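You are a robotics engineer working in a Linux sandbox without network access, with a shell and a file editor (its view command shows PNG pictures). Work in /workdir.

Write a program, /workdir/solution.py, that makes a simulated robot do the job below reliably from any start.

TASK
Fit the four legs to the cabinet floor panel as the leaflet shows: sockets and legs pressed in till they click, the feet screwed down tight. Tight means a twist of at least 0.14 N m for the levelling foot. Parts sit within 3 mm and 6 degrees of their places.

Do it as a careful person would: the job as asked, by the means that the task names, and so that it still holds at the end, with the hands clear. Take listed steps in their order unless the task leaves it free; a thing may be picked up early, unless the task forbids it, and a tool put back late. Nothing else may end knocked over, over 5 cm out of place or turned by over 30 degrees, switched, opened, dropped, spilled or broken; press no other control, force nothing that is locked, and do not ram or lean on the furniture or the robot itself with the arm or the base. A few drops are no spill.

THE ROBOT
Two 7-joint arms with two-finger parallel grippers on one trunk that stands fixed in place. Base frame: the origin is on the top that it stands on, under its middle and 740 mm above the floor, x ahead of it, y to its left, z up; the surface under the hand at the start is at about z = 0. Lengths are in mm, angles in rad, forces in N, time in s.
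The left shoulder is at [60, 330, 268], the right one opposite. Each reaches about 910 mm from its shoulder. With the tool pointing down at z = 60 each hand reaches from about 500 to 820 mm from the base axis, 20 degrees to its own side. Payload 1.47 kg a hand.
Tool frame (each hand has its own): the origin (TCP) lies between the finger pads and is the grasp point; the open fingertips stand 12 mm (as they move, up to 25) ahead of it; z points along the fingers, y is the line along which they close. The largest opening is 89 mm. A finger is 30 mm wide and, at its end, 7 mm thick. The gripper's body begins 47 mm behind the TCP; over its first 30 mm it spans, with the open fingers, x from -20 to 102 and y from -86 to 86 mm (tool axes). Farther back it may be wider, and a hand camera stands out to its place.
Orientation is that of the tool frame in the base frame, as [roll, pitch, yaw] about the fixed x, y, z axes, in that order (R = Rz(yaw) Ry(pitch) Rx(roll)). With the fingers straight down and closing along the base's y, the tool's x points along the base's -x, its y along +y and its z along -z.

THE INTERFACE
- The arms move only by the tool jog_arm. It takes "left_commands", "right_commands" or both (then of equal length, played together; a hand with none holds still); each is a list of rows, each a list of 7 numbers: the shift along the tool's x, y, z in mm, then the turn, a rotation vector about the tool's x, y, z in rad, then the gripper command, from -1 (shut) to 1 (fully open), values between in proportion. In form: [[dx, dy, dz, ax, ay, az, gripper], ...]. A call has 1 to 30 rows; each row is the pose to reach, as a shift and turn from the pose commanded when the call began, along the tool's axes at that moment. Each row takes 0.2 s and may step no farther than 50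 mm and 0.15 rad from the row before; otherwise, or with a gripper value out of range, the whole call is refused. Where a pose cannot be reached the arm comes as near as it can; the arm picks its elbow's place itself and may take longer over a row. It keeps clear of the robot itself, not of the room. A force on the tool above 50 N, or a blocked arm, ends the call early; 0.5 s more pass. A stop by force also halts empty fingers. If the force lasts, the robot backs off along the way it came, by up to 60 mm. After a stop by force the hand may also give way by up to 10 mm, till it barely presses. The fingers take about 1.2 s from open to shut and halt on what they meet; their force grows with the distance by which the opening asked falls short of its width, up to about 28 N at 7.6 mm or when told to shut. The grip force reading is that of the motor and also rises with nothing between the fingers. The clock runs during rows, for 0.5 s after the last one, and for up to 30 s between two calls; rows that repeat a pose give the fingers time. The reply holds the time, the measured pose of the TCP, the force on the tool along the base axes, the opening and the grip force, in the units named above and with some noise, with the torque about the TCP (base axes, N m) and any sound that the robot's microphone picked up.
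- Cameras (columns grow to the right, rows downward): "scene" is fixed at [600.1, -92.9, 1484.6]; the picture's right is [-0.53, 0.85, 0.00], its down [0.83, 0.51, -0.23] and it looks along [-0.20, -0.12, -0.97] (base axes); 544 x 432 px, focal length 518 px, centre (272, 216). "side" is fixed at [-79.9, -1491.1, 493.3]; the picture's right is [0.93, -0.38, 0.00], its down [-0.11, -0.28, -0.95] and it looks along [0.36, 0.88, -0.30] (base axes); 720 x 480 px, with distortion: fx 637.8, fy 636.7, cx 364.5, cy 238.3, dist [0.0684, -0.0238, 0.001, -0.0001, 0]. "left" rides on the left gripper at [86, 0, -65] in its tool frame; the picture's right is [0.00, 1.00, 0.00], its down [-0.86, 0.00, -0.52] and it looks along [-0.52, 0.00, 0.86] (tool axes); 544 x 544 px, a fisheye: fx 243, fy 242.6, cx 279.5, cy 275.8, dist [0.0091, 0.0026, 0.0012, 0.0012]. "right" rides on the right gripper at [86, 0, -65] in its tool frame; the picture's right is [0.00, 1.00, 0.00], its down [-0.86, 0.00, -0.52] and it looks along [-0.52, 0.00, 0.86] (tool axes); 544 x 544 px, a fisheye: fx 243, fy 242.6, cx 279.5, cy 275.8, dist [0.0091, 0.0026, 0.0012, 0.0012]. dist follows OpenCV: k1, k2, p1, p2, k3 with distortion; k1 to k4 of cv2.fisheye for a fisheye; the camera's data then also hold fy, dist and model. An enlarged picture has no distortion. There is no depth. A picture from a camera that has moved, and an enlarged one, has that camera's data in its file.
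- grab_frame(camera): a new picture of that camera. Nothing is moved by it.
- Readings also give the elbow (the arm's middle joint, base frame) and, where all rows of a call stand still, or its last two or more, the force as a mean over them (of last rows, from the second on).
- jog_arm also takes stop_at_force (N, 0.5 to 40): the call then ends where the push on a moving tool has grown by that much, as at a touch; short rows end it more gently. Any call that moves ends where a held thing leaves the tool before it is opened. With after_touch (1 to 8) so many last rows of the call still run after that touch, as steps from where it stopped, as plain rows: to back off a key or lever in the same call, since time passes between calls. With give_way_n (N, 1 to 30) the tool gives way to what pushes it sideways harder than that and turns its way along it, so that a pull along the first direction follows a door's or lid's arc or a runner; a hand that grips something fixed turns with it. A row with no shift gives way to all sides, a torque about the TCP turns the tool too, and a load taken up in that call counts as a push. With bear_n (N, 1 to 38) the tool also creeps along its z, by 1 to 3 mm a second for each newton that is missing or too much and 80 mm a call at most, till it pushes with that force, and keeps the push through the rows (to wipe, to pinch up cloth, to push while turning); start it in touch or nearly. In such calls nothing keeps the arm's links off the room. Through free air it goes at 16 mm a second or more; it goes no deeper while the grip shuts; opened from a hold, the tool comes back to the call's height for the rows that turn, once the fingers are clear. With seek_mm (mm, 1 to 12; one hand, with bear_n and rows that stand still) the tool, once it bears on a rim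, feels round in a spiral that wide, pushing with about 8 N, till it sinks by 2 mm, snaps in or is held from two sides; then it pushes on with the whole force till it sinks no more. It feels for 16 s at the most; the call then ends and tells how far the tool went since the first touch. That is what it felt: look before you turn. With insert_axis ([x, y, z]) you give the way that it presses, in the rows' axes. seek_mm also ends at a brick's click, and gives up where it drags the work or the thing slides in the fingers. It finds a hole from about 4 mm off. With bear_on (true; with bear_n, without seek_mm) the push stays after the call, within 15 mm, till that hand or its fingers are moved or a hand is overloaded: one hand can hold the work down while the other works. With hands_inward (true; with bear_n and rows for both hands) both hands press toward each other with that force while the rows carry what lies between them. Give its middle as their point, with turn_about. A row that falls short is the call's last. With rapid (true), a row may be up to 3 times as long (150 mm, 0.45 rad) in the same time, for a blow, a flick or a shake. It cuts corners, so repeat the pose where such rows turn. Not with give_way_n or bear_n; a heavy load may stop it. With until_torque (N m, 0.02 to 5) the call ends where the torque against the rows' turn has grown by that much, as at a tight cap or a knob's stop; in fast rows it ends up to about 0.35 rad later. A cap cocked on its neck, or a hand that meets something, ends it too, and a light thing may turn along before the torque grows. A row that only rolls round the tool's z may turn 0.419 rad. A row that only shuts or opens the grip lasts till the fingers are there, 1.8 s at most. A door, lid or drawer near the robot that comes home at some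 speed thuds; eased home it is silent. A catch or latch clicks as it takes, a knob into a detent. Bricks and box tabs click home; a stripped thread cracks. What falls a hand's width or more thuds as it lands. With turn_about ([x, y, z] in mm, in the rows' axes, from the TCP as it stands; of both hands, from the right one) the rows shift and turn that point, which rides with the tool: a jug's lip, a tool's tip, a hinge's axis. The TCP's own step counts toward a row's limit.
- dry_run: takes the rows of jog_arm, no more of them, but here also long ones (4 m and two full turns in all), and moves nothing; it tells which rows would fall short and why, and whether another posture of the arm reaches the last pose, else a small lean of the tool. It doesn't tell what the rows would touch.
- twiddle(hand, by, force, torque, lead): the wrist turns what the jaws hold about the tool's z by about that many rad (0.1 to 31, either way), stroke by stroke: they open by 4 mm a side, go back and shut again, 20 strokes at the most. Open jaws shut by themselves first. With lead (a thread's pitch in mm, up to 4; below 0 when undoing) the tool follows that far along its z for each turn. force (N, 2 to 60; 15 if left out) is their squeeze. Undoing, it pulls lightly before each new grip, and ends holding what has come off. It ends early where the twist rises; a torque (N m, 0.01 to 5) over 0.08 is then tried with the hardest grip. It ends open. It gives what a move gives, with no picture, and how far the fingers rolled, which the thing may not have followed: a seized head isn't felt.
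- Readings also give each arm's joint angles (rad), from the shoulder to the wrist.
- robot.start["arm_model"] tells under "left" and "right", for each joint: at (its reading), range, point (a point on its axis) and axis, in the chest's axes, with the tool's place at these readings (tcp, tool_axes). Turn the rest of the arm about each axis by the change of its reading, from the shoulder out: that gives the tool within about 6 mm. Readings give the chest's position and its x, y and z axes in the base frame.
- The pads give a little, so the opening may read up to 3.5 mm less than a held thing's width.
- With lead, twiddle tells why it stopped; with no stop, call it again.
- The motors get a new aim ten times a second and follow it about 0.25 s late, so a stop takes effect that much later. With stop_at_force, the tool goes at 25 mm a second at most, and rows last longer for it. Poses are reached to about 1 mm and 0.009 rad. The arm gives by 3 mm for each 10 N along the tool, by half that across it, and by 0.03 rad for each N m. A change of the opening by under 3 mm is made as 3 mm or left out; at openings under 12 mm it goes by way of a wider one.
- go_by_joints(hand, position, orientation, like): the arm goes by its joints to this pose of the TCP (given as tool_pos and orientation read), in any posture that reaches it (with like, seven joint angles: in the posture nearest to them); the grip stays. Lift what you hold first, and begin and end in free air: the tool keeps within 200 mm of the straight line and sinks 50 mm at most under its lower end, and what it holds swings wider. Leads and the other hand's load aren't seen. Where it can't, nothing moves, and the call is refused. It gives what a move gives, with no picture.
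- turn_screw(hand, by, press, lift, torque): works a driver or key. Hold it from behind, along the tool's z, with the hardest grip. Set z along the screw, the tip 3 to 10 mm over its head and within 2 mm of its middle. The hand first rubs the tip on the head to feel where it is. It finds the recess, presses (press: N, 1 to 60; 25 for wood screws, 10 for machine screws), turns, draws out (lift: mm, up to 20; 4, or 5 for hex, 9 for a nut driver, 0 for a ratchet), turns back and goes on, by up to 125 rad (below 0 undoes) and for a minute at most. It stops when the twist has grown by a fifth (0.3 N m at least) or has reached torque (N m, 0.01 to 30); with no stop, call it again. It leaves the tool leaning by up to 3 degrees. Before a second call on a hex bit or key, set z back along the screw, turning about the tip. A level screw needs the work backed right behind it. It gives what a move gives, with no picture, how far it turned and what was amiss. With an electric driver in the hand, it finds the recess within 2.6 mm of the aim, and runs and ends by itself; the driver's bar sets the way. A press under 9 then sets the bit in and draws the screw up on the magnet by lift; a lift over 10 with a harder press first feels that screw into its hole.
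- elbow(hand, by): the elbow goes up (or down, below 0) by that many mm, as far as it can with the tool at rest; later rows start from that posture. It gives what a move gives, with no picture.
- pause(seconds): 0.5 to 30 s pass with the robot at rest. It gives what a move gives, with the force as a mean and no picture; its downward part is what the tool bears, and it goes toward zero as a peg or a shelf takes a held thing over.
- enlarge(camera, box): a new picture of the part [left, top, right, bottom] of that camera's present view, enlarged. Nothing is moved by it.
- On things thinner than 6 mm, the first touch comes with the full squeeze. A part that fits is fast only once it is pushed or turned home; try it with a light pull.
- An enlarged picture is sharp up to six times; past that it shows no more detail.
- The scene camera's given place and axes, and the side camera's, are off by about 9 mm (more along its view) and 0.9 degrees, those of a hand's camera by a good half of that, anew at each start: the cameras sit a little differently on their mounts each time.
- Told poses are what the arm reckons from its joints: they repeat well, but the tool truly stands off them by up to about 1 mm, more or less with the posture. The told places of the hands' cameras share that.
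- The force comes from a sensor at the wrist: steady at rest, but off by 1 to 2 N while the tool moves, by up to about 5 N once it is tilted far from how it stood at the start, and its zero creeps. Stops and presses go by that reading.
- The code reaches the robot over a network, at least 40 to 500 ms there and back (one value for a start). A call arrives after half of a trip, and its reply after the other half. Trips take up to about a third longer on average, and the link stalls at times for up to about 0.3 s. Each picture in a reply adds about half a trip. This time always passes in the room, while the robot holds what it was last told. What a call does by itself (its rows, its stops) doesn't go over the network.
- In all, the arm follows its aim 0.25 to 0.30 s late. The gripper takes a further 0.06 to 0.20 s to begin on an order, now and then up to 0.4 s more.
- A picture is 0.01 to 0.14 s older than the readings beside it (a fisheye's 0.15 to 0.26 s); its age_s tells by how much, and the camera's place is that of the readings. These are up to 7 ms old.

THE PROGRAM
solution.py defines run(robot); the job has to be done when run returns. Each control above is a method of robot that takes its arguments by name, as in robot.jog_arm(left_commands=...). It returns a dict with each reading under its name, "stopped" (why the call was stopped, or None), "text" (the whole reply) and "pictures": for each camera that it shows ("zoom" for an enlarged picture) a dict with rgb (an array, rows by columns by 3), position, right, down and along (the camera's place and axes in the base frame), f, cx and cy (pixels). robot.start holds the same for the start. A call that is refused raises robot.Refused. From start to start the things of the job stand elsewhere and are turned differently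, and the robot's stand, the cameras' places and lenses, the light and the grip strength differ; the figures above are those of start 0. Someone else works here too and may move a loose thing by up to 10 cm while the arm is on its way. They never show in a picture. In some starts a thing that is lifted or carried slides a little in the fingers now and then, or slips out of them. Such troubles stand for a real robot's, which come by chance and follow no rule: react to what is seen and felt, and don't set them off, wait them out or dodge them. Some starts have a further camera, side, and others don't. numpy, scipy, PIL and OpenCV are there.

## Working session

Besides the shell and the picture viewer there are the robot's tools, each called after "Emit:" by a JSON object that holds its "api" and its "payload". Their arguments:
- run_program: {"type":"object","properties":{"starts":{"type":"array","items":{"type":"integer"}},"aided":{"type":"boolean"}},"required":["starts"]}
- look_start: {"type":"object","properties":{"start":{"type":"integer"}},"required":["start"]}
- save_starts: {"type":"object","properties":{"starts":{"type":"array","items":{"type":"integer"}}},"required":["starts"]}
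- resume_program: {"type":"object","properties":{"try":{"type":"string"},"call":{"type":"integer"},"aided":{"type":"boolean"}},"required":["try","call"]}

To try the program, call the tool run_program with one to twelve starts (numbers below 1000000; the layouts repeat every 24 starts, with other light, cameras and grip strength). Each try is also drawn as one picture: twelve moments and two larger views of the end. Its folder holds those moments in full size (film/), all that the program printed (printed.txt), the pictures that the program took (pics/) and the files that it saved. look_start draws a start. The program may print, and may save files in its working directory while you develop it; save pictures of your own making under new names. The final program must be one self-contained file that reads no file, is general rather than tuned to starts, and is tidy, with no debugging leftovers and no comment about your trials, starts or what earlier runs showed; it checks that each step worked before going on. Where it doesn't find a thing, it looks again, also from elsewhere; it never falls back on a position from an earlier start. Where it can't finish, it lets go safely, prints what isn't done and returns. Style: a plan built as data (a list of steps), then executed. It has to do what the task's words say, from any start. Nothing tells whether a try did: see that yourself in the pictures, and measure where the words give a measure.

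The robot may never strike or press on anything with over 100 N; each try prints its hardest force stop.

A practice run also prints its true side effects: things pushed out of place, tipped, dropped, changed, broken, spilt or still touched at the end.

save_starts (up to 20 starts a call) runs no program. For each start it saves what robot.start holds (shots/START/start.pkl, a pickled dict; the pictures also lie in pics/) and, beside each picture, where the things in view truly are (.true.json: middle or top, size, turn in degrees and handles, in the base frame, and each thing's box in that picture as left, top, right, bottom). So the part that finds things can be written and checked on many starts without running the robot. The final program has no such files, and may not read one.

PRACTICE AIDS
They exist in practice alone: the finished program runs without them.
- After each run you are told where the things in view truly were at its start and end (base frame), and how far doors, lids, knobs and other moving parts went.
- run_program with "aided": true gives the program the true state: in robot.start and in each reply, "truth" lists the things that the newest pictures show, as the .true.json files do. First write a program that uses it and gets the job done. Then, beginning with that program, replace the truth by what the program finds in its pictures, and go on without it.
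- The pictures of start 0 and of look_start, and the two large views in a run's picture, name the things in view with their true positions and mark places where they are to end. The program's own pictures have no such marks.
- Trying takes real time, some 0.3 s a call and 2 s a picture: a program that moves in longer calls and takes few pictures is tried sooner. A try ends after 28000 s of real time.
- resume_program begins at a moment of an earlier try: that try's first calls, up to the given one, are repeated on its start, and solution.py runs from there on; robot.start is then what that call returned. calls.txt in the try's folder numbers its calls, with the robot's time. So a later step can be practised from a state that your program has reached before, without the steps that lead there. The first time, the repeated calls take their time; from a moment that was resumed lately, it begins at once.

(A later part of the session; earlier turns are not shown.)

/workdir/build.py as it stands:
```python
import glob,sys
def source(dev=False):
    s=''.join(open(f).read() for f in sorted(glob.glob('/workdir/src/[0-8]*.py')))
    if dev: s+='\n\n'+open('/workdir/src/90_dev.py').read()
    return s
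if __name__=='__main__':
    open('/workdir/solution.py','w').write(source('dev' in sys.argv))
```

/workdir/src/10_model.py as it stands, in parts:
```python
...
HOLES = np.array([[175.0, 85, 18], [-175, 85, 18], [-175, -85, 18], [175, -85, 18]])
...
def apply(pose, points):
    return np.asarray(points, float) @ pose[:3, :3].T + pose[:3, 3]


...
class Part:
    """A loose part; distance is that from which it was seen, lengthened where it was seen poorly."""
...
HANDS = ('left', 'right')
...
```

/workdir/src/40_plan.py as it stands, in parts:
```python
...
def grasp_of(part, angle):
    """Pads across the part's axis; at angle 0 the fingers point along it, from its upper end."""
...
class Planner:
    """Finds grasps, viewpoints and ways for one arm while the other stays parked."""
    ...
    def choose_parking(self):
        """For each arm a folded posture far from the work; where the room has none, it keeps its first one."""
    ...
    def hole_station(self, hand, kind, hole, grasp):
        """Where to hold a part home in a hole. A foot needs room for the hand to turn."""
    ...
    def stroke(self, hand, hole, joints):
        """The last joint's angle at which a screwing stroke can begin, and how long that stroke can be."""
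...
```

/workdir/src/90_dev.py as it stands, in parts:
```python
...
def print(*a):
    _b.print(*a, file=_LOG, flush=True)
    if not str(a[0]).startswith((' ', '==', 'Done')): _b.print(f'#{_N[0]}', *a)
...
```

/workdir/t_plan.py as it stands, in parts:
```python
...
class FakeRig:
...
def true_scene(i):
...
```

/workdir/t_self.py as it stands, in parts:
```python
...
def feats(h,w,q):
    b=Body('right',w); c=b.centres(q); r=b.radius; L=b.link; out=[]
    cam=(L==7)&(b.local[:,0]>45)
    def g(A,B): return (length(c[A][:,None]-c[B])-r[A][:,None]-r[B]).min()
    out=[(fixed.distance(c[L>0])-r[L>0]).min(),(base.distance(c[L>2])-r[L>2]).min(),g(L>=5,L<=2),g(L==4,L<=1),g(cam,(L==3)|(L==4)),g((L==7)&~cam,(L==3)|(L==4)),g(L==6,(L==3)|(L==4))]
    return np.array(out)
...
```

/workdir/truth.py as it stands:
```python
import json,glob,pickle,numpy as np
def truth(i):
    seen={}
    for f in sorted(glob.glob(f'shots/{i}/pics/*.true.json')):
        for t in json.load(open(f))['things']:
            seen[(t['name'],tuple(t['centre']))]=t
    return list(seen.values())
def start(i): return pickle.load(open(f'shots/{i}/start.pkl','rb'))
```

```bash
cd /workdir && cat src/20_vision.py
```

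```text
# ------------------------------------------------------------------ pictures

RED, BLUE = 0, 2
WOOD_TINT = 0.33    # log(red / blue) of the bench top over that of white
GLARE = 0.2         # pixels by which bright areas spread into dark ones
CELL = 10.0
GRID = np.stack(np.meshgrid(np.arange(-700, 1400, CELL), np.arange(-1300, 1300, CELL), indexing='ij'), -1)
Outline = namedtuple('Outline', 'points normals channels')


def at_height(xy, height):
    return np.concatenate([xy, np.full(xy.shape[:-1] + (1,), height)], -1)


def disc(radius):
    return cv2.getStructuringElement(cv2.MORPH_ELLIPSE, (2 * radius + 1,) * 2)


def fill(mask, polygons, value=1):
    for polygon in polygons:
        cv2.fillConvexPoly(mask, np.round(np.clip(polygon, -4e3, 4e3) * 8).astype(np.int32), value, shift=3)
    return mask


class View:
    """A picture with its camera, and the pixels in which the robot is not in the way."""

    def __init__(self, camera, picture, robot_spheres, mount=np.zeros(6)):
        self.camera = camera
        axes = np.array([picture['right'], picture['down'], picture['along']], float).T
        self.told = pose_of(picture['position'], Rotation.from_matrix(axes).as_rotvec())
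        self.focal = np.array([picture['f'], picture.get('fy', picture['f'])])
        self.centre = np.array([picture['cx'], picture['cy']])
        self.fisheye = picture['dist'] if picture.get('model') == 'fisheye' else None
        self.rgb = cv2.GaussianBlur(np.asarray(picture['rgb'], np.float32), (0, 0), 0.8)
        self.size = self.rgb.shape[:2]
        self.robot_spheres = robot_spheres
        self.mount(mount)
        self.sort_colours()

    def mount(self, error):
        """Correct the told pose by the camera's mounting error, and mask the robot."""
        self.pose = self.told @ pose_of(error[:3], error[3:])
        self.to_camera = inverse(self.pose)
        clear = np.ones(self.size, np.uint8)
        if self.fisheye is not None:
            clear[:] = 0
            cv2.circle(clear, (self.size[1] // 2, self.size[0] // 2), self.size[0] // 2 - 9, 1, -1)
        centres, radii = apply(self.to_camera, self.robot_spheres[:, :3]), self.robot_spheres[:, 3]
        distance = length(centres)
        radii = radii + 1.5 + 0.015 * distance
        shown = (distance > 1.2 * radii) & (centres[:, 2] > -0.3 * distance)
        centres, radii, distance = centres[shown], radii[shown], distance[shown]
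        side = np.cross(centres, (0.6, 0.8, 0))
        side /= length(side)[:, None]
        ahead = centres / distance[:, None]
        turn = np.arange(12)[:, None, None] * np.pi / 6
        rims = ahead + np.tan(np.arcsin(radii / distance))[:, None] * (
            np.cos(turn) * side + np.sin(turn) * np.cross(ahead, side))
        fill(clear, self.image_of(rims).swapaxes(0, 1)[(rims[..., 2] > -0.7).all(0)], 0)
        self.clear = clear > 0

    def sort_colours(self):
        """Find the camera's colour cast, and with it the wood and the white."""
        smooth = cv2.blur(self.rgb, (3, 3))
        self.grey = smooth.mean(2)
        tint = np.log((smooth[..., RED] + 2) / (smooth[..., BLUE] + 2))
        counts, edges = np.histogram(tint[(self.grey > 60) & (self.grey < 245)], np.arange(-0.2, 0.8, 0.01))
        counts = np.sqrt(ndimage.gaussian_filter1d(counts.astype(float), 3))
        apart = round(WOOD_TINT * 100)
        cast = edges[np.argmax(counts[:50] + counts[apart:apart + 50])]
        self.tint = tint - cast
        self.wood = (self.tint > WOOD_TINT / 2) & (self.tint < 0.75) & (self.grey > 25)
        wood = self.wood & self.clear
        self.level = np.median(self.grey[wood]) if wood.sum() > 2000 else 0.8 * np.percentile(self.grey, 80)
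        self.wood &= self.grey > 0.3 * self.level
        self.white = (self.tint < WOOD_TINT / 2) & (self.grey > 0.7 * self.level)

    def bend(self, angle):
        return angle * np.polyval([*self.fisheye[::-1], 1], angle * angle)

    def image_of(self, points):
        """Pixels of points that are given in the camera's frame."""
        if self.fisheye is None:
            scale = 1 / np.maximum(points[..., 2], 1e-3)
        else:
            out = np.hypot(points[..., 0], points[..., 1]) + 1e-9
            scale = self.bend(np.arctan2(out, points[..., 2])) / out
        return points[..., :2] * scale[..., None] * self.focal + self.centre

    def project(self, points):
        return self.image_of(apply(self.to_camera, points))

    def ground(self, pixels, height):
        """Where the rays through pixels of a hand camera meet a level plane."""
        flat = (np.asarray(pixels, float) - self.centre) / self.focal
        bent = angle = length(flat)[..., None] + 1e-9
        for _ in range(4):
            angle = angle * bent / self.bend(angle)
        rays = np.concatenate([flat * np.sin(angle) / bent, np.cos(angle)], -1) @ self.pose[:3, :3].T
        return self.pose[:3, 3] + rays * (height - self.pose[2, 3]) / np.minimum(rays[..., 2:], -1e-3)

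    def sample(self, mask, pixels):
        """A mask's values at pixels; zero outside the picture."""
        column, row = np.moveaxis(np.round(np.clip(pixels, -1, 9999)).astype(int), -1, 0)
        inside = (column >= 0) & (column < self.size[1]) & (row >= 0) & (row < self.size[0])
        return mask[row * inside, column * inside] * inside

    def hull(self, corners):
        """The image of a convex solid, as a mask."""
        share = np.linspace(0, 1, 9)[:, None, None, None]
        points = apply(self.to_camera, corners[:, None] * share + corners * (1 - share)).reshape(-1, 3)
        pixels = self.image_of(points[points[:, 2] > 0]).astype(np.float32)
        return fill(np.zeros(self.size, np.uint8), [cv2.convexHull(pixels)[:, 0]] if len(pixels) else []) > 0

    def hide(self, mask):
        self.clear = self.clear & ~mask

    def edges(self, pixels, outline, span):
        """For each pixel, the way along its normal to a bright-to-dark edge, and whether there is one."""
        ways = np.arange(-span - 1, span + 1.01, 0.5)
        probes = (pixels[:, None] + ways[:, None] * outline.normals[:, None]).astype(np.float32)
        rows = np.arange(len(pixels))
        values = cv2.remap(self.rgb, probes, None, cv2.INTER_LINEAR)[rows, :, outline.channels]
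        fall = values[:, :-2] - values[:, 2:]
        weight = 1 - 0.4 * (ways[1:-1] / span) ** 2
        # The panel's own edge is the one that begins in its white top.
        white = values[:, np.maximum(np.arange(fall.shape[1]) - 2, 0)] / (values.max(1, keepdims=True) + 1)
        weight = weight * np.where(outline.channels[:, None] == BLUE, white ** 3, 1)
        best = np.argmax((fall * weight)[:, 2:-2], 1) + 2
        best += np.argmax([fall[rows, best + k] for k in (-1, 0, 1)], 0) - 1
        before, peak, after = (fall[rows, best + k] for k in (-1, 0, 1))
        way = ways[best + 1] - GLARE + 0.25 * (after - before) / np.maximum(2 * peak - before - after, 1e-3)
        found = (peak >= np.maximum(before, after)) & (peak > 2 + 0.03 * values[rows, best])
        return way, found & self.sample(self.clear, pixels + way[:, None] * outline.normals)


# ------------------------------------------------- outlines and their fitting

@lru_cache(maxsize=None)
def rims_of(shape):
    turn = np.arange(32) * np.pi / 16
    return np.array([[(radius * np.cos(a), radius * np.sin(a), z) for z in (low, high) for a in turn]
                     for low, high, radius in shape])


def silhouette(view, shape, relative):
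    """Convex polygons that make up a part's image; relative is its pose in the camera."""
    pixels = view.image_of(apply(relative, rims_of(shape))).astype(np.float32)
    return [cv2.convexHull(rims)[:, 0] for rims in pixels]


def part_outline(view, shape, relative):
    """Points of a part that lie on the border of its image."""
    rims = rims_of(shape)
    pixels = view.image_of(apply(relative, rims))
    hulls = []
    for points, image in zip(rims, pixels):
        order = cv2.convexHull(image.astype(np.float32), returnPoints=False)[:, 0]
        sides = image[np.roll(order, -1)] - image[order]
        inward = sides[:, ::-1] * (-1, 1) / (length(sides)[:, None] + 1e-9)
        spans = points[np.roll(order, -1)] - points[order]
        counts = np.ceil(length(spans) / 4.5).astype(int)
        which = np.repeat(np.arange(len(order)), counts)
        share = np.concatenate([(np.arange(count) + 0.5) / count for count in counts])
        hulls.append((points[order][which] + share[:, None] * spans[which], inward[which],
                      image[order][which] + share[:, None] * sides[which], inward, (inward * image[order]).sum(1)))
    points, normals = [], []
    for hull in hulls:
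        outer = np.ones(len(hull[0]), bool)
        for other in hulls:
            if other is not hull:
                outer &= (hull[2] @ other[3].T - other[4]).min(1) < -0.2
        points.append(hull[0][outer])
        normals.append(hull[1][outer])
    points = np.concatenate(points)
    return Outline(points, np.concatenate(normals), np.full(len(points), RED))


def panel_outline(view, scene, relative):
    """The panel's edges, its empty holes and the borders of the parts fitted to it."""
    half = np.array(PANEL[:2]) / 2
    points, along = [], []
    for axis, side in itertools.product((0, 1), (1, -1)):
        for way in np.arange(4 - half[1 - axis], half[1 - axis] - 3, 6):
            points.append(np.append(np.roll((side * half[axis], way), axis), PANEL[2]))
            along.append(np.append(np.roll((side, 0), axis), 0))
    ring = np.array([(np.cos(a), np.sin(a), 0) for a in np.arange(24) * np.pi / 12])
    outlines = []
    for hole, place in enumerate(HOLES):
        if scene.fitted[hole]:
            foot = pose_of((*place[:2], 0))
            stack = part_outline(view, scene.stack(hole), relative @ foot)
            outlines.append(stack._replace(points=apply(foot, stack.points)))
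        else:
            points += list(place + HOLE_RADIUS * ring)
            along += list(-ring)
    points, outward = np.array(points), np.array(along)
    pixels = view.image_of(apply(relative, points))
    tangents = view.image_of(apply(relative, points + np.cross(UP, outward))) - pixels
    normals = tangents[:, ::-1] * (-1, 1) / (length(tangents)[:, None] + 1e-9)
    outlines.append(Outline(points, normals, np.full(len(points), BLUE)))
    return Outline(*(np.concatenate(column) for column in zip(*outlines)))


def match_edges(view, outline, relative, span):
    """Outline points with the edge found for each, and the number of points in plain view."""
    pixels = view.image_of(apply(relative, outline.points))
    shown = view.sample(view.clear, pixels)
    outline, pixels = Outline(*(column[shown] for column in outline)), pixels[shown]
    if not shown.any():
        return outline.points, outline.normals, np.zeros(0), 0
    way, found = view.edges(pixels, outline, span)
    targets = (pixels * outline.normals).sum(1) + way
    return outline.points[found], outline.normals[found], targets[found], shown.sum()


def fit_edges(views, outline_of, relative_of, spread, spans):
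    """Fit a model to the edges in views.

    relative_of(view, values) is the model's pose in a camera; the values start
    at zero and may stray by spread. Returns them, the share of the visible
    outline that then lies on an edge, and the number of such points.
    """
    spread = np.asarray(spread, float)
    values = np.zeros(len(spread))
    for span in spans:
        matches = []
        for view in views:
            relative = relative_of(view, values)
            matches.append(match_edges(view, outline_of(view, relative), relative, span))

        def misses(trial):
            return np.concatenate([
                (view.image_of(apply(relative_of(view, trial), points)) * normals).sum(1) - targets
                for view, (points, normals, targets, _) in zip(views, matches)])

        miss = misses(values)
        slopes = np.array([misses(values + step) - miss for step in np.diag(spread * 1e-3)]).T * 1e3
        change = np.zeros(len(spread))
        for scale in np.geomspace(span / 2, max(span / 8, 0.5), 6):
            weights = 1 / (1 + ((miss + slopes @ change) / scale) ** 2) ** 2 / 2
            change = -np.linalg.solve((slopes.T * weights) @ slopes + np.eye(len(spread)),
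                                      (slopes.T * weights) @ miss + values / spread)
        values = values + change * spread
    hits = np.exp(-(misses(values) / 0.9) ** 2).sum()
    return values, hits / max(sum(match[3] for match in matches), 1), hits


# ----------------------------------------------- the bench, leaflet and panel

def overhead(views, colour, height):
    """For each cell of the grid: how many views show the colour there, and how many another."""
    having, lacking = np.zeros((2,) + GRID.shape[:2], np.float32)
    for view in views:
        points = at_height(GRID, height)
        pixels = view.project(points)
        steep = length(GRID - view.pose[:2, 3]) < 2.6 * (view.pose[2, 3] - height)
        shown, has = view.sample(view.clear, pixels) & steep, view.sample(getattr(view, colour), pixels)
        having += shown & has
        lacking += shown & ~has
    return having, lacking


def box(x, y, width, depth):
    """A rectangle with soft edges."""
    return np.clip(np.minimum(width / 2 - np.abs(x), depth / 2 - np.abs(y)) / CELL + 0.5, 0, 1)


def best_place(layers, reach, yaws, allowed=True):
    """The score and level pose at which patterns, as functions of x and y, best match their maps."""
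    offsets = np.arange(-reach, reach + 1, CELL)
    dx, dy = np.meshgrid(offsets, offsets, indexing='ij')

    def match(yaw):
        x, y = dx * np.cos(yaw) + dy * np.sin(yaw), dy * np.cos(yaw) - dx * np.sin(yaw)
        score = sum(cv2.filter2D(layer.astype(np.float32), -1, pattern(x, y).astype(np.float32),
                                 borderType=cv2.BORDER_CONSTANT) for layer, pattern in layers)
        score = np.where(allowed, score, -np.inf)
        return score.max(), yaw, tuple(GRID.reshape(-1, 2)[np.argmax(score)])

    yaw = max(map(match, yaws))[1]
    score, yaw, xy = max(map(match, yaw + np.radians([-2, -1, 0, 1, 2])))
    return score, flat_pose(*xy, yaw)


def find_bench(views):
    wood, other = overhead(views, 'wood', 0)
    share = (wood - other) / (wood + other + 0.5)
    inside = np.where(wood > 0, np.maximum(share, 0), 0.3 * share)
    return best_place([(inside, lambda x, y: box(x, y, *BENCH)),
                       (-share, lambda x, y: box(x, y, BENCH[0] + 200, BENCH[1] + 200) - box(x, y, *BENCH))],
                      950, np.radians(np.arange(0, 180, 4)), length(GRID) < 800)[1]


def find_panel(views, allowed):
    """The likeliest place of a white rectangle of the panel's size."""
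    white, other = overhead(views, 'white', PANEL[2])
    share = (white - other) / (white + other + 0.5)
    width, depth = PANEL[:2]
    return best_place([(share, lambda x, y: 3 * box(x, y, width, depth) - 2 * box(x, y, width + 60, depth + 60))],
                      300, np.radians(np.arange(0, 180, 4)), allowed)[1]


def find_leaflet(views, scene):
    """The leaflet hides the wood under it and stands by the wall; returns it and the bench facing that wall."""
    wood, other = overhead(views, 'wood', 0)
    points = at_height(GRID, 0)
    free = (scene.inset(scene.bench, BENCH, points) > 10) & (scene.inset(scene.panel, PANEL, points) < -10)
    hidden = free * (other - 3 * wood) / (other + 3 * wood + 0.3)
    width, depth = LEAFLET[:2]
    options = []
    for half_turn in (0, np.pi):
        bench = scene.bench @ flat_pose(0, 0, half_turn)
        from_wall = BENCH[1] / 2 - apply(inverse(bench), points)[..., 1]
        score, leaflet = best_place(
            [(hidden, lambda x, y: 2 * box(x, y + depth / 4, width, depth / 2)
              - box(x, y + depth / 4 + 20, width + 80, depth / 2 + 40))],
            300, yaw_of(bench) + np.radians(np.arange(-20, 21, 4)), (from_wall > 50) & (from_wall < 300))
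        options.append((score, leaflet, bench))
    return max(options, key=lambda option: option[0])[1:]


def refine_panel(view, scene, panel, spans):
    """The panel's pose from its edges in one view, with the support for it."""
    values, support, hits = fit_edges(
        [view], lambda view, relative: panel_outline(view, scene, relative),
        lambda view, values: view.to_camera @ panel @ flat_pose(*values), (10, 10, 0.05), spans)
    return panel @ flat_pose(*values), support, hits


def slid(held, shift, pivot):
    """A part's pose in the hand once it has shifted and pivoted between the pads."""
    return pose_of(shift + 10 * UP, (0, pivot, 0)) @ shifted(held, -10 * UP)


def refine_hold(view, shape, held):
    """A part's pose in the hand from its edges, with the support for it."""
    tool = view.to_camera @ view.told @ inverse(CAMERA)
    values, support, hits = fit_edges(
        [view], lambda view, relative: part_outline(view, shape, relative),
        lambda view, values: tool @ slid(held, values[:3], values[3]), (2, 0.7, 2, 0.05), (16, 9, 4, 2))
    return slid(held, values[:3], values[3]), support, hits


def find_hold(view, shape, held, down):
    """The same, also where the part has slid far; down is in the tool's axes."""
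    found = refine_hold(view, shape, held)
    if found[1] < 0.7:
        fits = [refine_hold(view, shape, slid(held, slide * down * (1, 0, 1), pivot))
                for slide in (0, 6, 12, 18) for pivot in (-0.4, -0.2, 0, 0.2, 0.4)]
        best = max(fits, key=lambda fit: fit[1] * (fit[2] > 20))
        if best[1] > max(found[1] + 0.2, 0.6) and best[2] > 20:
            return refine_hold(view, shape, best[0])
    return found


def seat_error(view, scene, hole):
    """How far the topmost part in a hole stands over its seat, with the support for it."""
    shape = scene.stack(hole)[-2:]
    values, support, _ = fit_edges(
        [view], lambda view, relative: part_outline(view, shape, relative),
        lambda view, values: view.to_camera @ scene.hole_pose(hole, values[0]), (5,), (12, 6, 3, 2))
    return values[0], support


def calibrate(views, scene):
    """One hand camera's mounting error and the panel's pose, from several views of it."""
    values, support, hits = fit_edges(
        views, lambda view, relative: panel_outline(view, scene, relative),
        lambda view, values: inverse(view.told @ pose_of(values[:3], values[3:6]))
        @ scene.panel @ flat_pose(*values[6:]),
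        (6, 6, 10, 0.01, 0.01, 0.01, 15, 15, 0.05), (14, 9, 5, 3, 2, 2))
    return values[:6], scene.panel @ flat_pose(*values[6:]), support, hits
```

```bash
cd /workdir && export OMP_NUM_THREADS=1 OPENBLAS_NUM_THREADS=1 && cat > t_tmp.py <<'E'
from t_plan import *
import t_plan, t_self
np.set_printoptions(suppress=True,precision=2,linewidth=200)
sc=true_scene(15);rig=FakeRig(start(15));P=Planner(sc,rig);P.choose_parking()
for h in HANDS: rig.q[h]=P.parking[h]
sc.loose=[]
for f in sc.fitted: f+=['socket','leg']
print(apply(sc.panel,HOLES))
g=grasp_of(Part('foot',0,np.eye(4)),0.0)
for B in (13,11,9,7,4):
    t_plan.OWN_BERTH=B
    for h in HANDS:
        s=P.hole_station(h,'foot',1,g)
        print(B,h,None if not s else (round(s.cost,2),s.low,P.stroke(h,1,s.low),t_self.feats(h,57,s.low).round(),t_self.feats(h,57,s.high).round()))
E
python3 t_tmp.py; python3 t_self.py; grep -n "screw down foot 2" -A45 runs/020_start15/printed.txt | cut -c1-220 | head -60
```

```text
[[ 456.57 -162.28   18.  ]
 [ 180.77 -377.76   18.  ]
 [ 285.43 -511.72   18.  ]
 [ 561.23 -296.24   18.  ]]
13 left None
13 right None
11 left None
11 right None
9 left None
9 right None
7 left None
7 right None
4 left None
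4 right (np.float64(3.98), array([ 0.72, -0.81, -0.63,  2.87,  2.63, -1.04, -1.44]), (np.float64(-1.9), np.float64(0.5999999999999999)), array([198.,  38.,  30.,  89., 143.,  79.,  34.]), array([198.,  55.,  31., 117., 138.,  76.,  25.]))
2732 mast base wrist-upper fore-sh cam-fore hand-fore l6-fore
0 [-20.  19.   2.   3.  82.  24.  25.]
0.1 [ 2. 26. 12. 11. 90. 76. 30.]
0.5 [20. 40. 25. 27. 95. 77. 39.]
2 [33. 92. 54. 79. 95. 77. 39.]
10 [ 96. 180. 139. 119. 104.  77.  39.]
l 88.9 [-2.13  0.74  1.98  2.95  0.03  1.39 -2.33] [152.   9.   7.   2. 123.  77.  39.]
l 88.9 [-2.05  0.7   1.91  2.91  0.05  1.39 -2.15] [159.  16.  14.   7. 127.  77.  39.]
l 88.9 [-1.93  0.97  1.61  2.88 -0.27  1.46 -1.92] [169.   4.   3.   5. 133.  78.  39.]
l 88.9 [-1.87  0.99  1.29  2.9  -0.54  1.32 -1.5 ] [196.  -9.  -3.   8. 142.  79.  39.]
l 88.9 [-1.95  1.2   1.22  3.01 -0.41  1.24 -1.68] [108.  15.   6.  -7. 139.  78.  39.]
l 88.9 [-1.93  1.29  1.34  2.95 -0.49  1.37 -1.73] [125.   5.   5.  -3. 138.  78.  39.]
l 88.9 [-1.95  1.15  1.36  2.96  0.15  1.64 -1.41] [166.  38.  -2.  -5. 144.  80.  39.]
l 88.9 [-1.93  1.26  1.41  2.93 -0.21  1.57 -1.59] [140.  21. -11.  -1. 140.  79.  39.]
l 56.9 [ 1.12 -0.79 -0.11  2.8   1.5   0.2   0.94] [221. 193. 119.  75. 123.  77.  39.]
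r 57.0 [ 1.18 -0.59 -0.37  2.65  1.29  0.04 -0.01] [225. 224. 165. 116. 145.  80.  39.]
l 88.3 [ 0.07 -0.26 -0.17  2.33  1.11  0.76 -0.82] [192. 294. 244. 150. 150.  83.  39.]
l 88.3 [ 0.35 -0.46 -0.33  2.61  1.67  0.13 -1.51] [189. 225. 175. 122. 142.  79.  39.]
l 48.1 [-0.32 -0.97  0.7   1.38 -1.93 -1.21 -0.82] [ -36. 1459.  185.  200.  141.   81.   30.]
l 48.1 [-0.32 -0.95  0.58  1.34 -1.92 -1.2  -0.59] [ -61. 1462.  185.  201.  139.   80.   30.]
l 48.1 [-0.33 -1.05  1.04  1.49 -1.99 -1.23 -1.53] [ -44. 1376.  185.  197.  140.   78.   29.]
l 48.1 [-0.32 -0.99  0.76  1.4  -1.95 -1.21 -0.96] [ -21. 1457.  185.  200.  143.   82.   30.]
l 48.1 [ 0.14 -0.43  1.22  1.45 -1.65 -0.62 -0.4 ] [ -16. 1525.  206.  198.  149.   82.   39.]
l 48.1 [ 0.25 -0.18  1.45  1.56 -1.75  0.01 -0.44] [ -36. 1526.  249.  195.  149.   82.   39.]
l 48.1 [ 0.16 -0.36  1.28  1.5  -1.69 -0.36 -0.42] [  -4. 1527.  222.  197.  149.   82.   39.]
l 88.8 [-1.94 -1.73 -0.33  2.82 -0.37  2.03  0.56] [ 60.  64.  19.  98. 133.  78.  39.]
l 88.8 [-1.98 -1.61 -0.28  2.69 -0.31  2.04  0.51] [ 88. 102.  21. 115. 134.  78.  39.]
l 88.9 [0.69 0.74 0.16 1.24 0.03 1.57 0.06] [181. 295. 262. 203. 143.  79.  39.]
l 32.5 [ 0.53  0.07  0.16  2.2  -0.67  0.79  0.31] [191. 345. 260. 159. 139.  78.  39.]
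l 56.8 [-0.19 -0.91 -0.23  2.78  0.87  0.51  0.07] [162. 221. 133.  99. 143.  79.  39.]
l 56.8 [-0.06 -0.87 -0.35  2.78  1.3   0.12  0.07] [170. 200. 124.  81. 143.  79.  39.]
l 57.1 [ 0.47 -0.66  0.27  2.69 -1.21  0.26  0.63] [190. 264. 160. 113. 131.  78.  39.]
l 88.8 [ 1.72 -0.94  0.92  1.67 -0.86  1.72  2.88] [ 168. 1468.  258.  190.   98.   81.   39.]
l 88.8 [ 1.83 -0.87  0.47  0.66 -0.24  0.86 -2.63] [ 279. 1472.  261.  202.  114.   78.   39.]
l 48.1 [ 0.34 -1.5  -0.42  0.92  0.99  1.85 -1.17] [189. 244. 257. 205. 147.  81.  39.]
r 88.7 [ 0.5   0.29  0.17  1.75  0.11  1.22 -1.67] [191. 332. 262. 187. 139.  78.  39.]
r 88.8 [-0.46  1.14  0.4   0.9   0.58  2.07 -2.24] [219. 249. 228. 205. 124.  77.  39.]
r 56.4 [ 0.9  -0.74 -0.36  2.68  2.01 -0.54 -0.87] [207. 233. 148. 112. 149.  82.  39.]
l 88.8 [-0.58 -0.01 -0.02  2.41 -1.02  0.7   0.98] [227. 294. 242. 143. 122.  77.  39.]
l 88.8 [-0.85 -0.1  -0.05  2.52 -1.65  0.15  1.36] [248. 266. 215. 134. 112.  78.  39.]
l 88.3 [-1.38 -0.21  0.28  2.48 -1.04  0.66  1.06] [257. 294. 211. 138. 120.  77.  39.]
l 88.3 [-1.73 -0.44  0.44  2.67 -1.57  0.06  1.58] [228. 247. 140. 103. 106.  79.  39.]
accepted with q6<0.3:
99
[[ 0.72 -0.9  -0.5   2.68  2.75 -1.32 -1.47]
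 [ 0.32 -0.75 -0.7   2.82  2.59 -1.02  0.08]
 [ 0.85 -0.55  0.44  2.77 -2.85 -0.89  0.79]
 [ 0.79  0.06  1.1   1.52  1.83 -0.8  -1.14]
 [ 0.9  -0.74 -0.37  2.67  2.02 -0.54 -0.88]
 [ 0.87  0.3   1.14  1.43  2.08 -0.34 -0.8 ]
 [ 0.52 -0.55 -0.45  2.7   2.08 -0.19 -2.01]
 [ 0.92 -0.65 -0.25  2.68  1.62 -0.1  -0.53]
 [ 0.54 -0.64  0.32  2.71 -1.63 -0.02  0.65]
 [ 0.    0.23  0.72  2.36  0.03  0.1  -0.33]
 [-1.2   0.29  0.66  2.26  0.06  0.15 -0.44]
 [ 0.41  0.41  0.72  2.13 -0.04  0.23 -0.49]
 [ 1.29 -0.36  1.26  0.87 -0.34  0.26  1.52]
 [-1.25  0.14  1.02  2.11 -0.28  0.29 -0.54]
 [-0.28  0.06 -0.08  2.48  0.03  0.34  0.02]]
392:== screw down foot 2 (call 302, real 506s)
393-    transfer (1.8s) right f0(60,90)r296e2.9 angle 0 open 77.0 cost 4.1 hole [ 179.05 -376.77] spot None
394-  #303 t622 go_ l [391.1  52.  315.5] tilt8 w88.8 F[0.2, -0.1, -0.5]  q[ 0.58 -0.04  0.14  1.81 -0.04  1.51  0.21] dq0.04 dp1.5
395-  #304 t624 go_ l [305.8 280.9 312. ] tilt0 w88.8 F[-0.2, -0.4, -0.4]  q[ 0.2  -0.8   0.    2.45  0.    1.49 -0.  ] dq0.01 dp1.5
396-  #305 t626 go_ r [ 251.  -565.1  280.9] tilt3 w88.8 F[0.4, -0.2, -1.2]  q[-0.95 -0.61  0.08  2.43 -0.01  1.32  0.15] dq0.01 dp1.7
397-  #306 t628 go_ r [ 408.9 -358.   239.6] tilt5 w88.8 F[0.8, -0.1, -0.9]  q[-0.26 -0.42  0.2   2.4  -0.    1.16  0.27] dq0.01 dp1.5
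398-  #307 t630 go_ r [346.5 -68.8 190.2] tilt4 w88.8 F[0.4, -0.2, -1.2]  q[ 0.43 -0.23  0.33  2.38  0.01  0.99  0.39] dq0.00 dp0.9
399-  #308 t632 go_ r [ 61.1  89.5 137.8] tilt0 w88.8 F[0.7, 0.2, -1.2]  q[ 1.1  -0.04  0.46  2.36  0.03  0.82  0.5 ] dq0.03 dp1.4
400-  #310 pic 48 right
401-    refine_panel (0.0s) (371.1,-337.8,38.0) moved 2.8 sup 0.91 hits 76
402-    notice (0.2s) f0(61,87)r224e0.9 | loose fff doubts 4
403-  #311 t637 jog r [60.3 86.5 97.8] tilt0 w76.8 F[0.5, 0.1, -1.0] 
404-  #312 t640 jog r [61.2 86.9 38.8] tilt0 w76.8 F[0.5, 0.2, -1.1] {'stop_at_force': 6.0}
405-  #313 t642 jog r [61.4 86.7 38.9] tilt0 w56.4 F[0.5, 0.0, -0.9] 
406-  #314 t644 jog r [ 61.4  86.8 139. ] tilt0 w56.4 F[0.3, 0.3, -1.8] 
407-  #315 t647 go_ r [354.5   4.  302.1] tilt58 w56.4 F[-0.6, 0.5, -2.5]  q[ 1.09 -0.58 -0.23  2.67  1.26  0.24 -0.25] dq0.01 dp1.8
408-  #316 go_by_joints REFUSED go_by_joints was refused: it found no way there; nothing moved {'hand': 'right', 'position': [427.43170106578896, -286.9243763626572, 276.09608845955677], 'like': [0.9033561143151569, -0.7
409-  #317 t649 go_ r [ 445.  -135.8  314.9] tilt62 w56.4 F[-1.1, 0.5, -2.2]  q[ 0.92 -0.65 -0.25  2.68  1.62 -0.1  -0.53] dq0.07 dp1.8
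410-  #318 t650 go_ r [ 428.1 -287.1  274.6] tilt51 w56.4 F[-1.1, 0.5, -2.3]  q[ 0.9  -0.74 -0.37  2.67  2.02 -0.54 -0.88] dq0.01 dp1.6
411-  #319 t652 go_ r [ 179.2 -376.9  220.5] tilt0 w56.4 F[0.4, 0.0, -1.3]  q[ 0.72 -0.9  -0.5   2.68  2.75 -1.32 -1.47] dq0.01 dp1.1
412-  #321 pic 49 right
413-    refine_hold (0.0s) end [-0.18  0.   38.8 ] d [0.38 0.28 0.28] tilt 1.6 sup 0.72 hits 31
414-    refine_panel (0.0s) (371.3,-337.5,38.2) moved 0.8 sup 0.86 hits 397
415-  #322 t655 jog r [ 181.6 -379.3  202.2] tilt1 w56.4 F[0.4, 0.3, -1.4] 
416-  #323 t657 jog r [ 182.  -379.7  172.3] tilt2 w56.4 F[0.0, 0.3, -1.7] {'stop_at_force': 5.0}
417-  #324 t658 jog r [ 182.1 -379.7  170.9] tilt2 w56.4 F[0.3, 0.1, -1.6] 
418-  #325 t661 jog r [ 181.7 -379.9  149.2] tilt1 w56.4 F[-0.4, 0.2, -0.4] {'stop_at_force': 5.0} STOP stopped in row 9 (right hand): touch
419-    stroke (0.0s) -2.2 1.1
420-  #326 t662 jog r [ 181.8 -379.9  149.2] tilt1 w72.0 F[0.3, 0.1, -1.0] 
421-  #327 t664 jog r [ 181.5 -380.1  149.4] tilt1 w72.0 F[-0.1, 0.4, -1.2] 
422-  #328 t678 twi r [ 182.5 -380.1  149.3] tilt1 w69.6 F[0.3, 0.0, -1.2] {'by': np.float64(1.1), 'torque': 0.25} q[ 0.94 -1.   -0.73  2.86  2.52 -1.2  -1.94] fingers rolled=1.1 strokes=2
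423-  #329 t679 jog r [ 182.4 -380.3  149.3] tilt2 w69.6 F[0.3, 0.2, -1.1] 
424-  #330 t694 twi r [ 181.7 -380.   149.1] tilt3 w70.0 F[0.3, 0.5, -1.2] {'by': np.float64(1.1), 'torque': 0.25} q[ 0.99 -1.08 -0.76  2.87  2.49 -1.25 -2.11] fingers rolled=1.1 strokes=2
425-  #331 t695 jog r [ 181.2 -380.4  148.4] tilt3 w70.0 F[0.4, 0.1, -1.3] 
426-  #332 t712 twi r [ 181.7 -380.1  148.7] tilt3 w70.4 F[0.3, 0.2, -1.2] {'by': np.float64(1.1), 'torque': 0.25} q[ 1.01 -1.09 -0.77  2.88  2.48 -1.25 -2.15] fingers rolled=1.1 strokes=2
427-  #333 t712 jog r [ 181.6 -380.2  148.6] tilt3 w70.4 F[0.4, 0.3, -1.2] 
428-  #334 t728 twi r [ 181.5 -380.3  148.8] tilt3 w69.6 F[0.3, 0.4, -1.1] {'by': np.float64(1.1), 'torque': 0.25} q[ 1.   -1.11 -0.78  2.88  2.48 -1.26 -2.17] fingers rolled=1.1 strokes=2
429-  #335 t728 jog r [ 181.5 -380.2  148.8] tilt4 w69.6 F[0.3, 0.2, -1.0] 
430-  #336 t745 twi r [ 181.3 -380.5  148.7] tilt3 w70.8 F[0.3, 0.5, -1.3] {'by': np.float64(1.1), 'torque': 0.25} q[ 1.   -1.11 -0.77  2.88  2.48 -1.26 -2.17] fingers rolled=1.1 strokes=2
431-  #337 t746 jog r [ 181.3 -380.4  148.7] tilt3 w70.8 F[0.4, 0.4, -1.2] 
432-  #338 t762 twi r [ 180.9 -380.3  148.9] tilt4 w70.8 F[0.2, 0.4, -1.4] {'by': np.float64(1.1), 'torque': 0.25} q[ 0.99 -1.1  -0.77  2.88  2.48 -1.25 -2.17] fingers rolled=1.1 strokes=2
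433-  #339 t763 jog r [ 180.9 -380.3  148.9] tilt4 w70.8 F[0.4, 0.3, -1.2] 
434-  #340 t779 twi r [ 182.  -380.6  148.2] tilt4 w70.4 F[0.6, 0.5, -1.2] {'by': np.float64(1.1), 'torque': 0.25} q[ 0.99 -1.1  -0.77  2.88  2.48 -1.25 -2.17] fingers rolled=1.1 strokes=2
435-  #341 t780 jog r [ 182.  -380.6  148.2] tilt4 w70.4 F[0.7, 0.3, -1.1] 
436-  #342 t796 twi r [ 181.8 -380.3  148.3] tilt4 w70.4 F[0.6, 0.4, -1.2] {'by': np.float64(1.1), 'torque': 0.25} q[ 0.99 -1.09 -0.77  2.87  2.49 -1.25 -2.16] fingers rolled=1.1 strokes=2
437-  #343 t797 jog r [ 181.7 -380.4  148.3] tilt3 w70.4 F[0.7, 0.3, -1.1] 
--
463:Done: screw down foot 2
464-== screw down foot 3 (call 366, real 755s)
465-    transfer (0.1s) right f0(672,-604)r259e0.6 angle 0 open 77.0 cost 1.2 hole [ 286.2 -513.1] spot None
466-  #367 t974 go_ r [ 550.8 -354.9  400.9] tilt63 w88.8 F[-0.8, 0.3, -0.8]  q[ 0.51 -0.27 -0.14  2.19  1.87 -0.62 -2.06] dq0.01 dp1.4
467-  #368 t976 go_ r [ 776.8 -374.1  399. ] tilt61 w88.8 F[-1.3, 0.5, -0.9]  q[ 0.11  0.27 -0.18  1.66  1.02  0.29 -1.93] dq0.02 dp1.2
468-  #369 t979 go_ r [ 672.3 -603.2  137.7] tilt0 w88.8 F[0.2, 0.4, -0.3]  q[-0.27  0.81 -0.26  1.14  0.2   1.21 -1.83] dq0.01 dp1.6
469-  #371 pic 51 right
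470-    refine_panel (0.0s) (370.3,-338.5,38.0) moved 1.5 sup 0.94 hits 77
471-    notice (0.1s) f0(672,-604)r222e0.3 | loose ff doubts 4
472-  #372 t983 jog r [ 671.9 -605.8   99.3] tilt0 w76.8 F[-0.1, 0.5, -0.4] 
473-  #373 t986 jog r [ 672.2 -603.3   38. ] tilt0 w76.8 F[0.3, 0.4, -0.3] {'stop_at_force': 6.0}
474-  #374 t988 jog r [ 672.5 -603.1   38.2] tilt0 w56.4 F[0.3, 0.1, -0.5] 
475-  #375 t991 jog r [ 672.2 -602.8  138.4] tilt0 w56.4 F[0.5, 0.3, -0.6] 
```

```bash
cd /workdir && export OMP_NUM_THREADS=1 OPENBLAS_NUM_THREADS=1 && cat > t_tmp.py <<'E'
from t_plan import *
import t_plan, t_self
np.set_printoptions(suppress=True,precision=2,linewidth=200)
for q in ([ 0.72, -0.81, -0.63,  2.87,  2.63, -1.04, -1.44],[0.99,-1.09,-0.77,2.87,2.49,-1.25,-2.16]):
  for r in np.arange(-3,0,0.2):
    q=np.array(q);q[6]=r
    print(round(r,1),t_self.feats('r',72,q).round())
E
python3 t_tmp.py; grep -n "twi" runs/021_start8/log.txt | head -5 | cut -c1-220;  grep -n "screw down foot 2" -A70 runs/020_start15/printed.txt | tail -22| cut -c1-220 
```

```text
-3.0 [198.  37.  29.  89. 105.  79.  35.]
-2.8 [198.  45.  22.  89. 110.  78.  35.]
-2.6 [198.  51.  17.  89. 115.  78.  35.]
-2.4 [198.  56.  14.  89. 121.  77.  35.]
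-2.2 [198.  56.  14.  89. 126.  77.  35.]
-2.0 [198.  55.  15.  89. 131.  78.  35.]
-1.8 [198.  48.  19.  89. 136.  78.  35.]
-1.6 [198.  42.  24.  89. 140.  79.  35.]
-1.4 [198.  33.  25.  89. 144.  80.  35.]
-1.2 [198.  23.  12.  89. 147.  81.  35.]
-1.0 [198.  15.   1.  89. 148.  82.  35.]
-0.8 [198.  11.  -6.  89. 148.  83.  35.]
-0.6 [198.  10.  -7.  89. 147.  83.  35.]
-0.4 [198.  14.  -2.  89. 146.  82.  35.]
-0.2 [198.  20.   8.  89. 143.  81.  35.]
-3.0 [212.  31.  16.  86. 105.  76.  28.]
-2.8 [212.  38.  29.  86. 110.  76.  28.]
-2.6 [212.  45.  31.  86. 115.  76.  28.]
-2.4 [212.  53.  26.  86. 121.  76.  28.]
-2.2 [212.  61.  22.  86. 126.  76.  28.]
-2.0 [212.  67.  20.  86. 131.  76.  28.]
-1.8 [212.  63.  20.  86. 136.  77.  28.]
-1.6 [212.  55.  23.  86. 138.  78.  28.]
-1.4 [212.  47.  27.  86. 140.  78.  28.]
-1.2 [212.  40.  33.  86. 141.  79.  28.]
-1.0 [212.  33.  22.  86. 140.  80.  28.]
-0.8 [212.  26.  11.  86. 138.  80.  28.]
-0.6 [212.  22.   3.  86. 136.  79.  28.]
-0.4 [212.  20.  -1.  86. 133.  78.  28.]
-0.2 [212.  22.   2.  86. 131.  77.  28.]
359:  #276 t471 twi l [254.1 423.9 147.5] tilt1 w70.5 F[0.5, 0.0, -0.3] {'by': 2.0, 'torque': 0.25} q[-0.18 -0.9  -0.29  2.94 -0.25  1.11 -0.7 ] fingers rolled=2.007 strokes=2
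361:  #278 t481 twi l [253.9 424.4 146.6] tilt2 w69.9 F[0.2, 0.1, -0.2] {'by': 2.0, 'torque': 0.25} q[-0.13 -0.91 -0.34  2.94 -0.29  1.12 -0.87] fingers rolled=2.007 strokes=2
363:  #280 t492 twi l [253.  424.4 146.5] tilt2 w69.9 F[0.3, 0.2, -0.2] {'by': 2.0, 'torque': 0.25} q[-0.12 -0.92 -0.35  2.94 -0.3   1.13 -0.89] fingers rolled=2.007 strokes=2
365:  #282 t502 twi l [253.8 423.7 145.6] tilt1 w69.9 F[-0.1, -0.2, 0.1] {'by': 2.0, 'torque': 0.25} q[-0.12 -0.92 -0.36  2.95 -0.3   1.12 -0.9 ] fingers rolled=2.007 strokes=2
367:  #284 t513 twi l [253.3 423.6 144.4] tilt1 w69.9 F[0.7, 0.0, -0.1] {'by': 2.0, 'torque': 0.25} q[-0.12 -0.92 -0.36  2.95 -0.31  1.12 -0.9 ] fingers rolled=2.007 strokes=2
512-    notice (0.1s)  | loose f doubts 4
513-Done: screw down foot 3
514-== screw down foot 4 (call 408, real 873s)
515-    transfer (0.3s) right f0(906,-319)r338e0.4 angle 45 open 77.0 cost 2.0 hole [ 561.24 -295.68] spot [260.  50.   0.]
516-  #409 t1124 go_ r [ 640.1 -511.5  288.2] tilt26 w88.8 F[0.4, 0.2, -0.4]  q[-0.01  0.15 -0.27  1.84 -0.2   0.75 -0.81] dq0.05 dp2.6
517-  #410 t1127 go_ r [ 895.2 -318.3  141.7] tilt45 w88.8 F[-0.6, 0.2, -0.9]  q[ 0.01  1.    0.01  1.13 -0.06  0.23  0.05] dq0.02 dp2.0
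518-  #412 pic 54 right
519-    refine_panel (0.0s) (371.2,-337.2,38.2) moved 0.0 sup 0.00 hits 0
520-    notice (0.1s) f0(905,-319)r249e1.1 | loose f doubts 4
521-  #413 t1130 jog r [ 895.1 -319.4  103.9] tilt45 w76.8 F[-0.3, 0.0, -0.7] 
522-  #414 t1133 jog r [ 893.4 -318.8   42.8] tilt45 w76.8 F[-0.7, 0.2, -0.9] {'stop_at_force': 6.0}
523-  #415 t1135 jog r [ 893.8 -318.6   43.5] tilt45 w56.8 F[-0.9, 0.1, -0.6] 
524-  #416 t1137 jog r [ 893.7 -319.   142.9] tilt45 w56.8 F[-0.5, 0.4, -0.9] 
525-  #417 t1140 go_ r [ 563.5 -269.3  312.6] tilt40 w56.8 F[-0.6, 0.3, -0.8]  q[-0.12 -0.15  0.02  2.14  0.79  0.95 -1.76] dq0.04 dp1.0
526-  #418 t1142 go_ r [268.1  44.8 142.6] tilt45 w56.8 F[1.1, 0.1, -0.3]  q[ 0.17  0.2   0.57  2.21  0.71  1.15 -2.3 ] dq0.01 dp1.5
527-  #419 t1147 jog r [271.5  43.7  43.6] tilt45 w56.8 F[1.0, 0.5, 0.4] {'stop_at_force': 5.0} STOP stopped in row 4 (right hand): touch
528-  #420 t1149 jog r [271.5  43.7  43.5] tilt45 w72.8 F[1.0, 0.4, -0.1] 
529-  #421 t1150 jog r [271.3  42.6 143.4] tilt45 w72.8 F[0.7, 0.3, -0.5] 
530-    transfer (0.1s) right f0(259,50)r408e0.6 angle 0 open 77.0 cost 0.7 hole [ 561.24 -295.68] spot None
531-  #422 t1152 go_ r [260.4  50.5 138.3] tilt0 w72.8 F[0.0, 0.2, -0.2]  q[ 0.72 -0.01  0.37  2.32  0.01  0.83 -2.06] dq0.17 dp1.6
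532-  #423 t1154 jog r [260.5  50.4 138.3] tilt0 w88.8 F[0.2, 0.0, -0.4] 
533-  #425 pic 55 right
```

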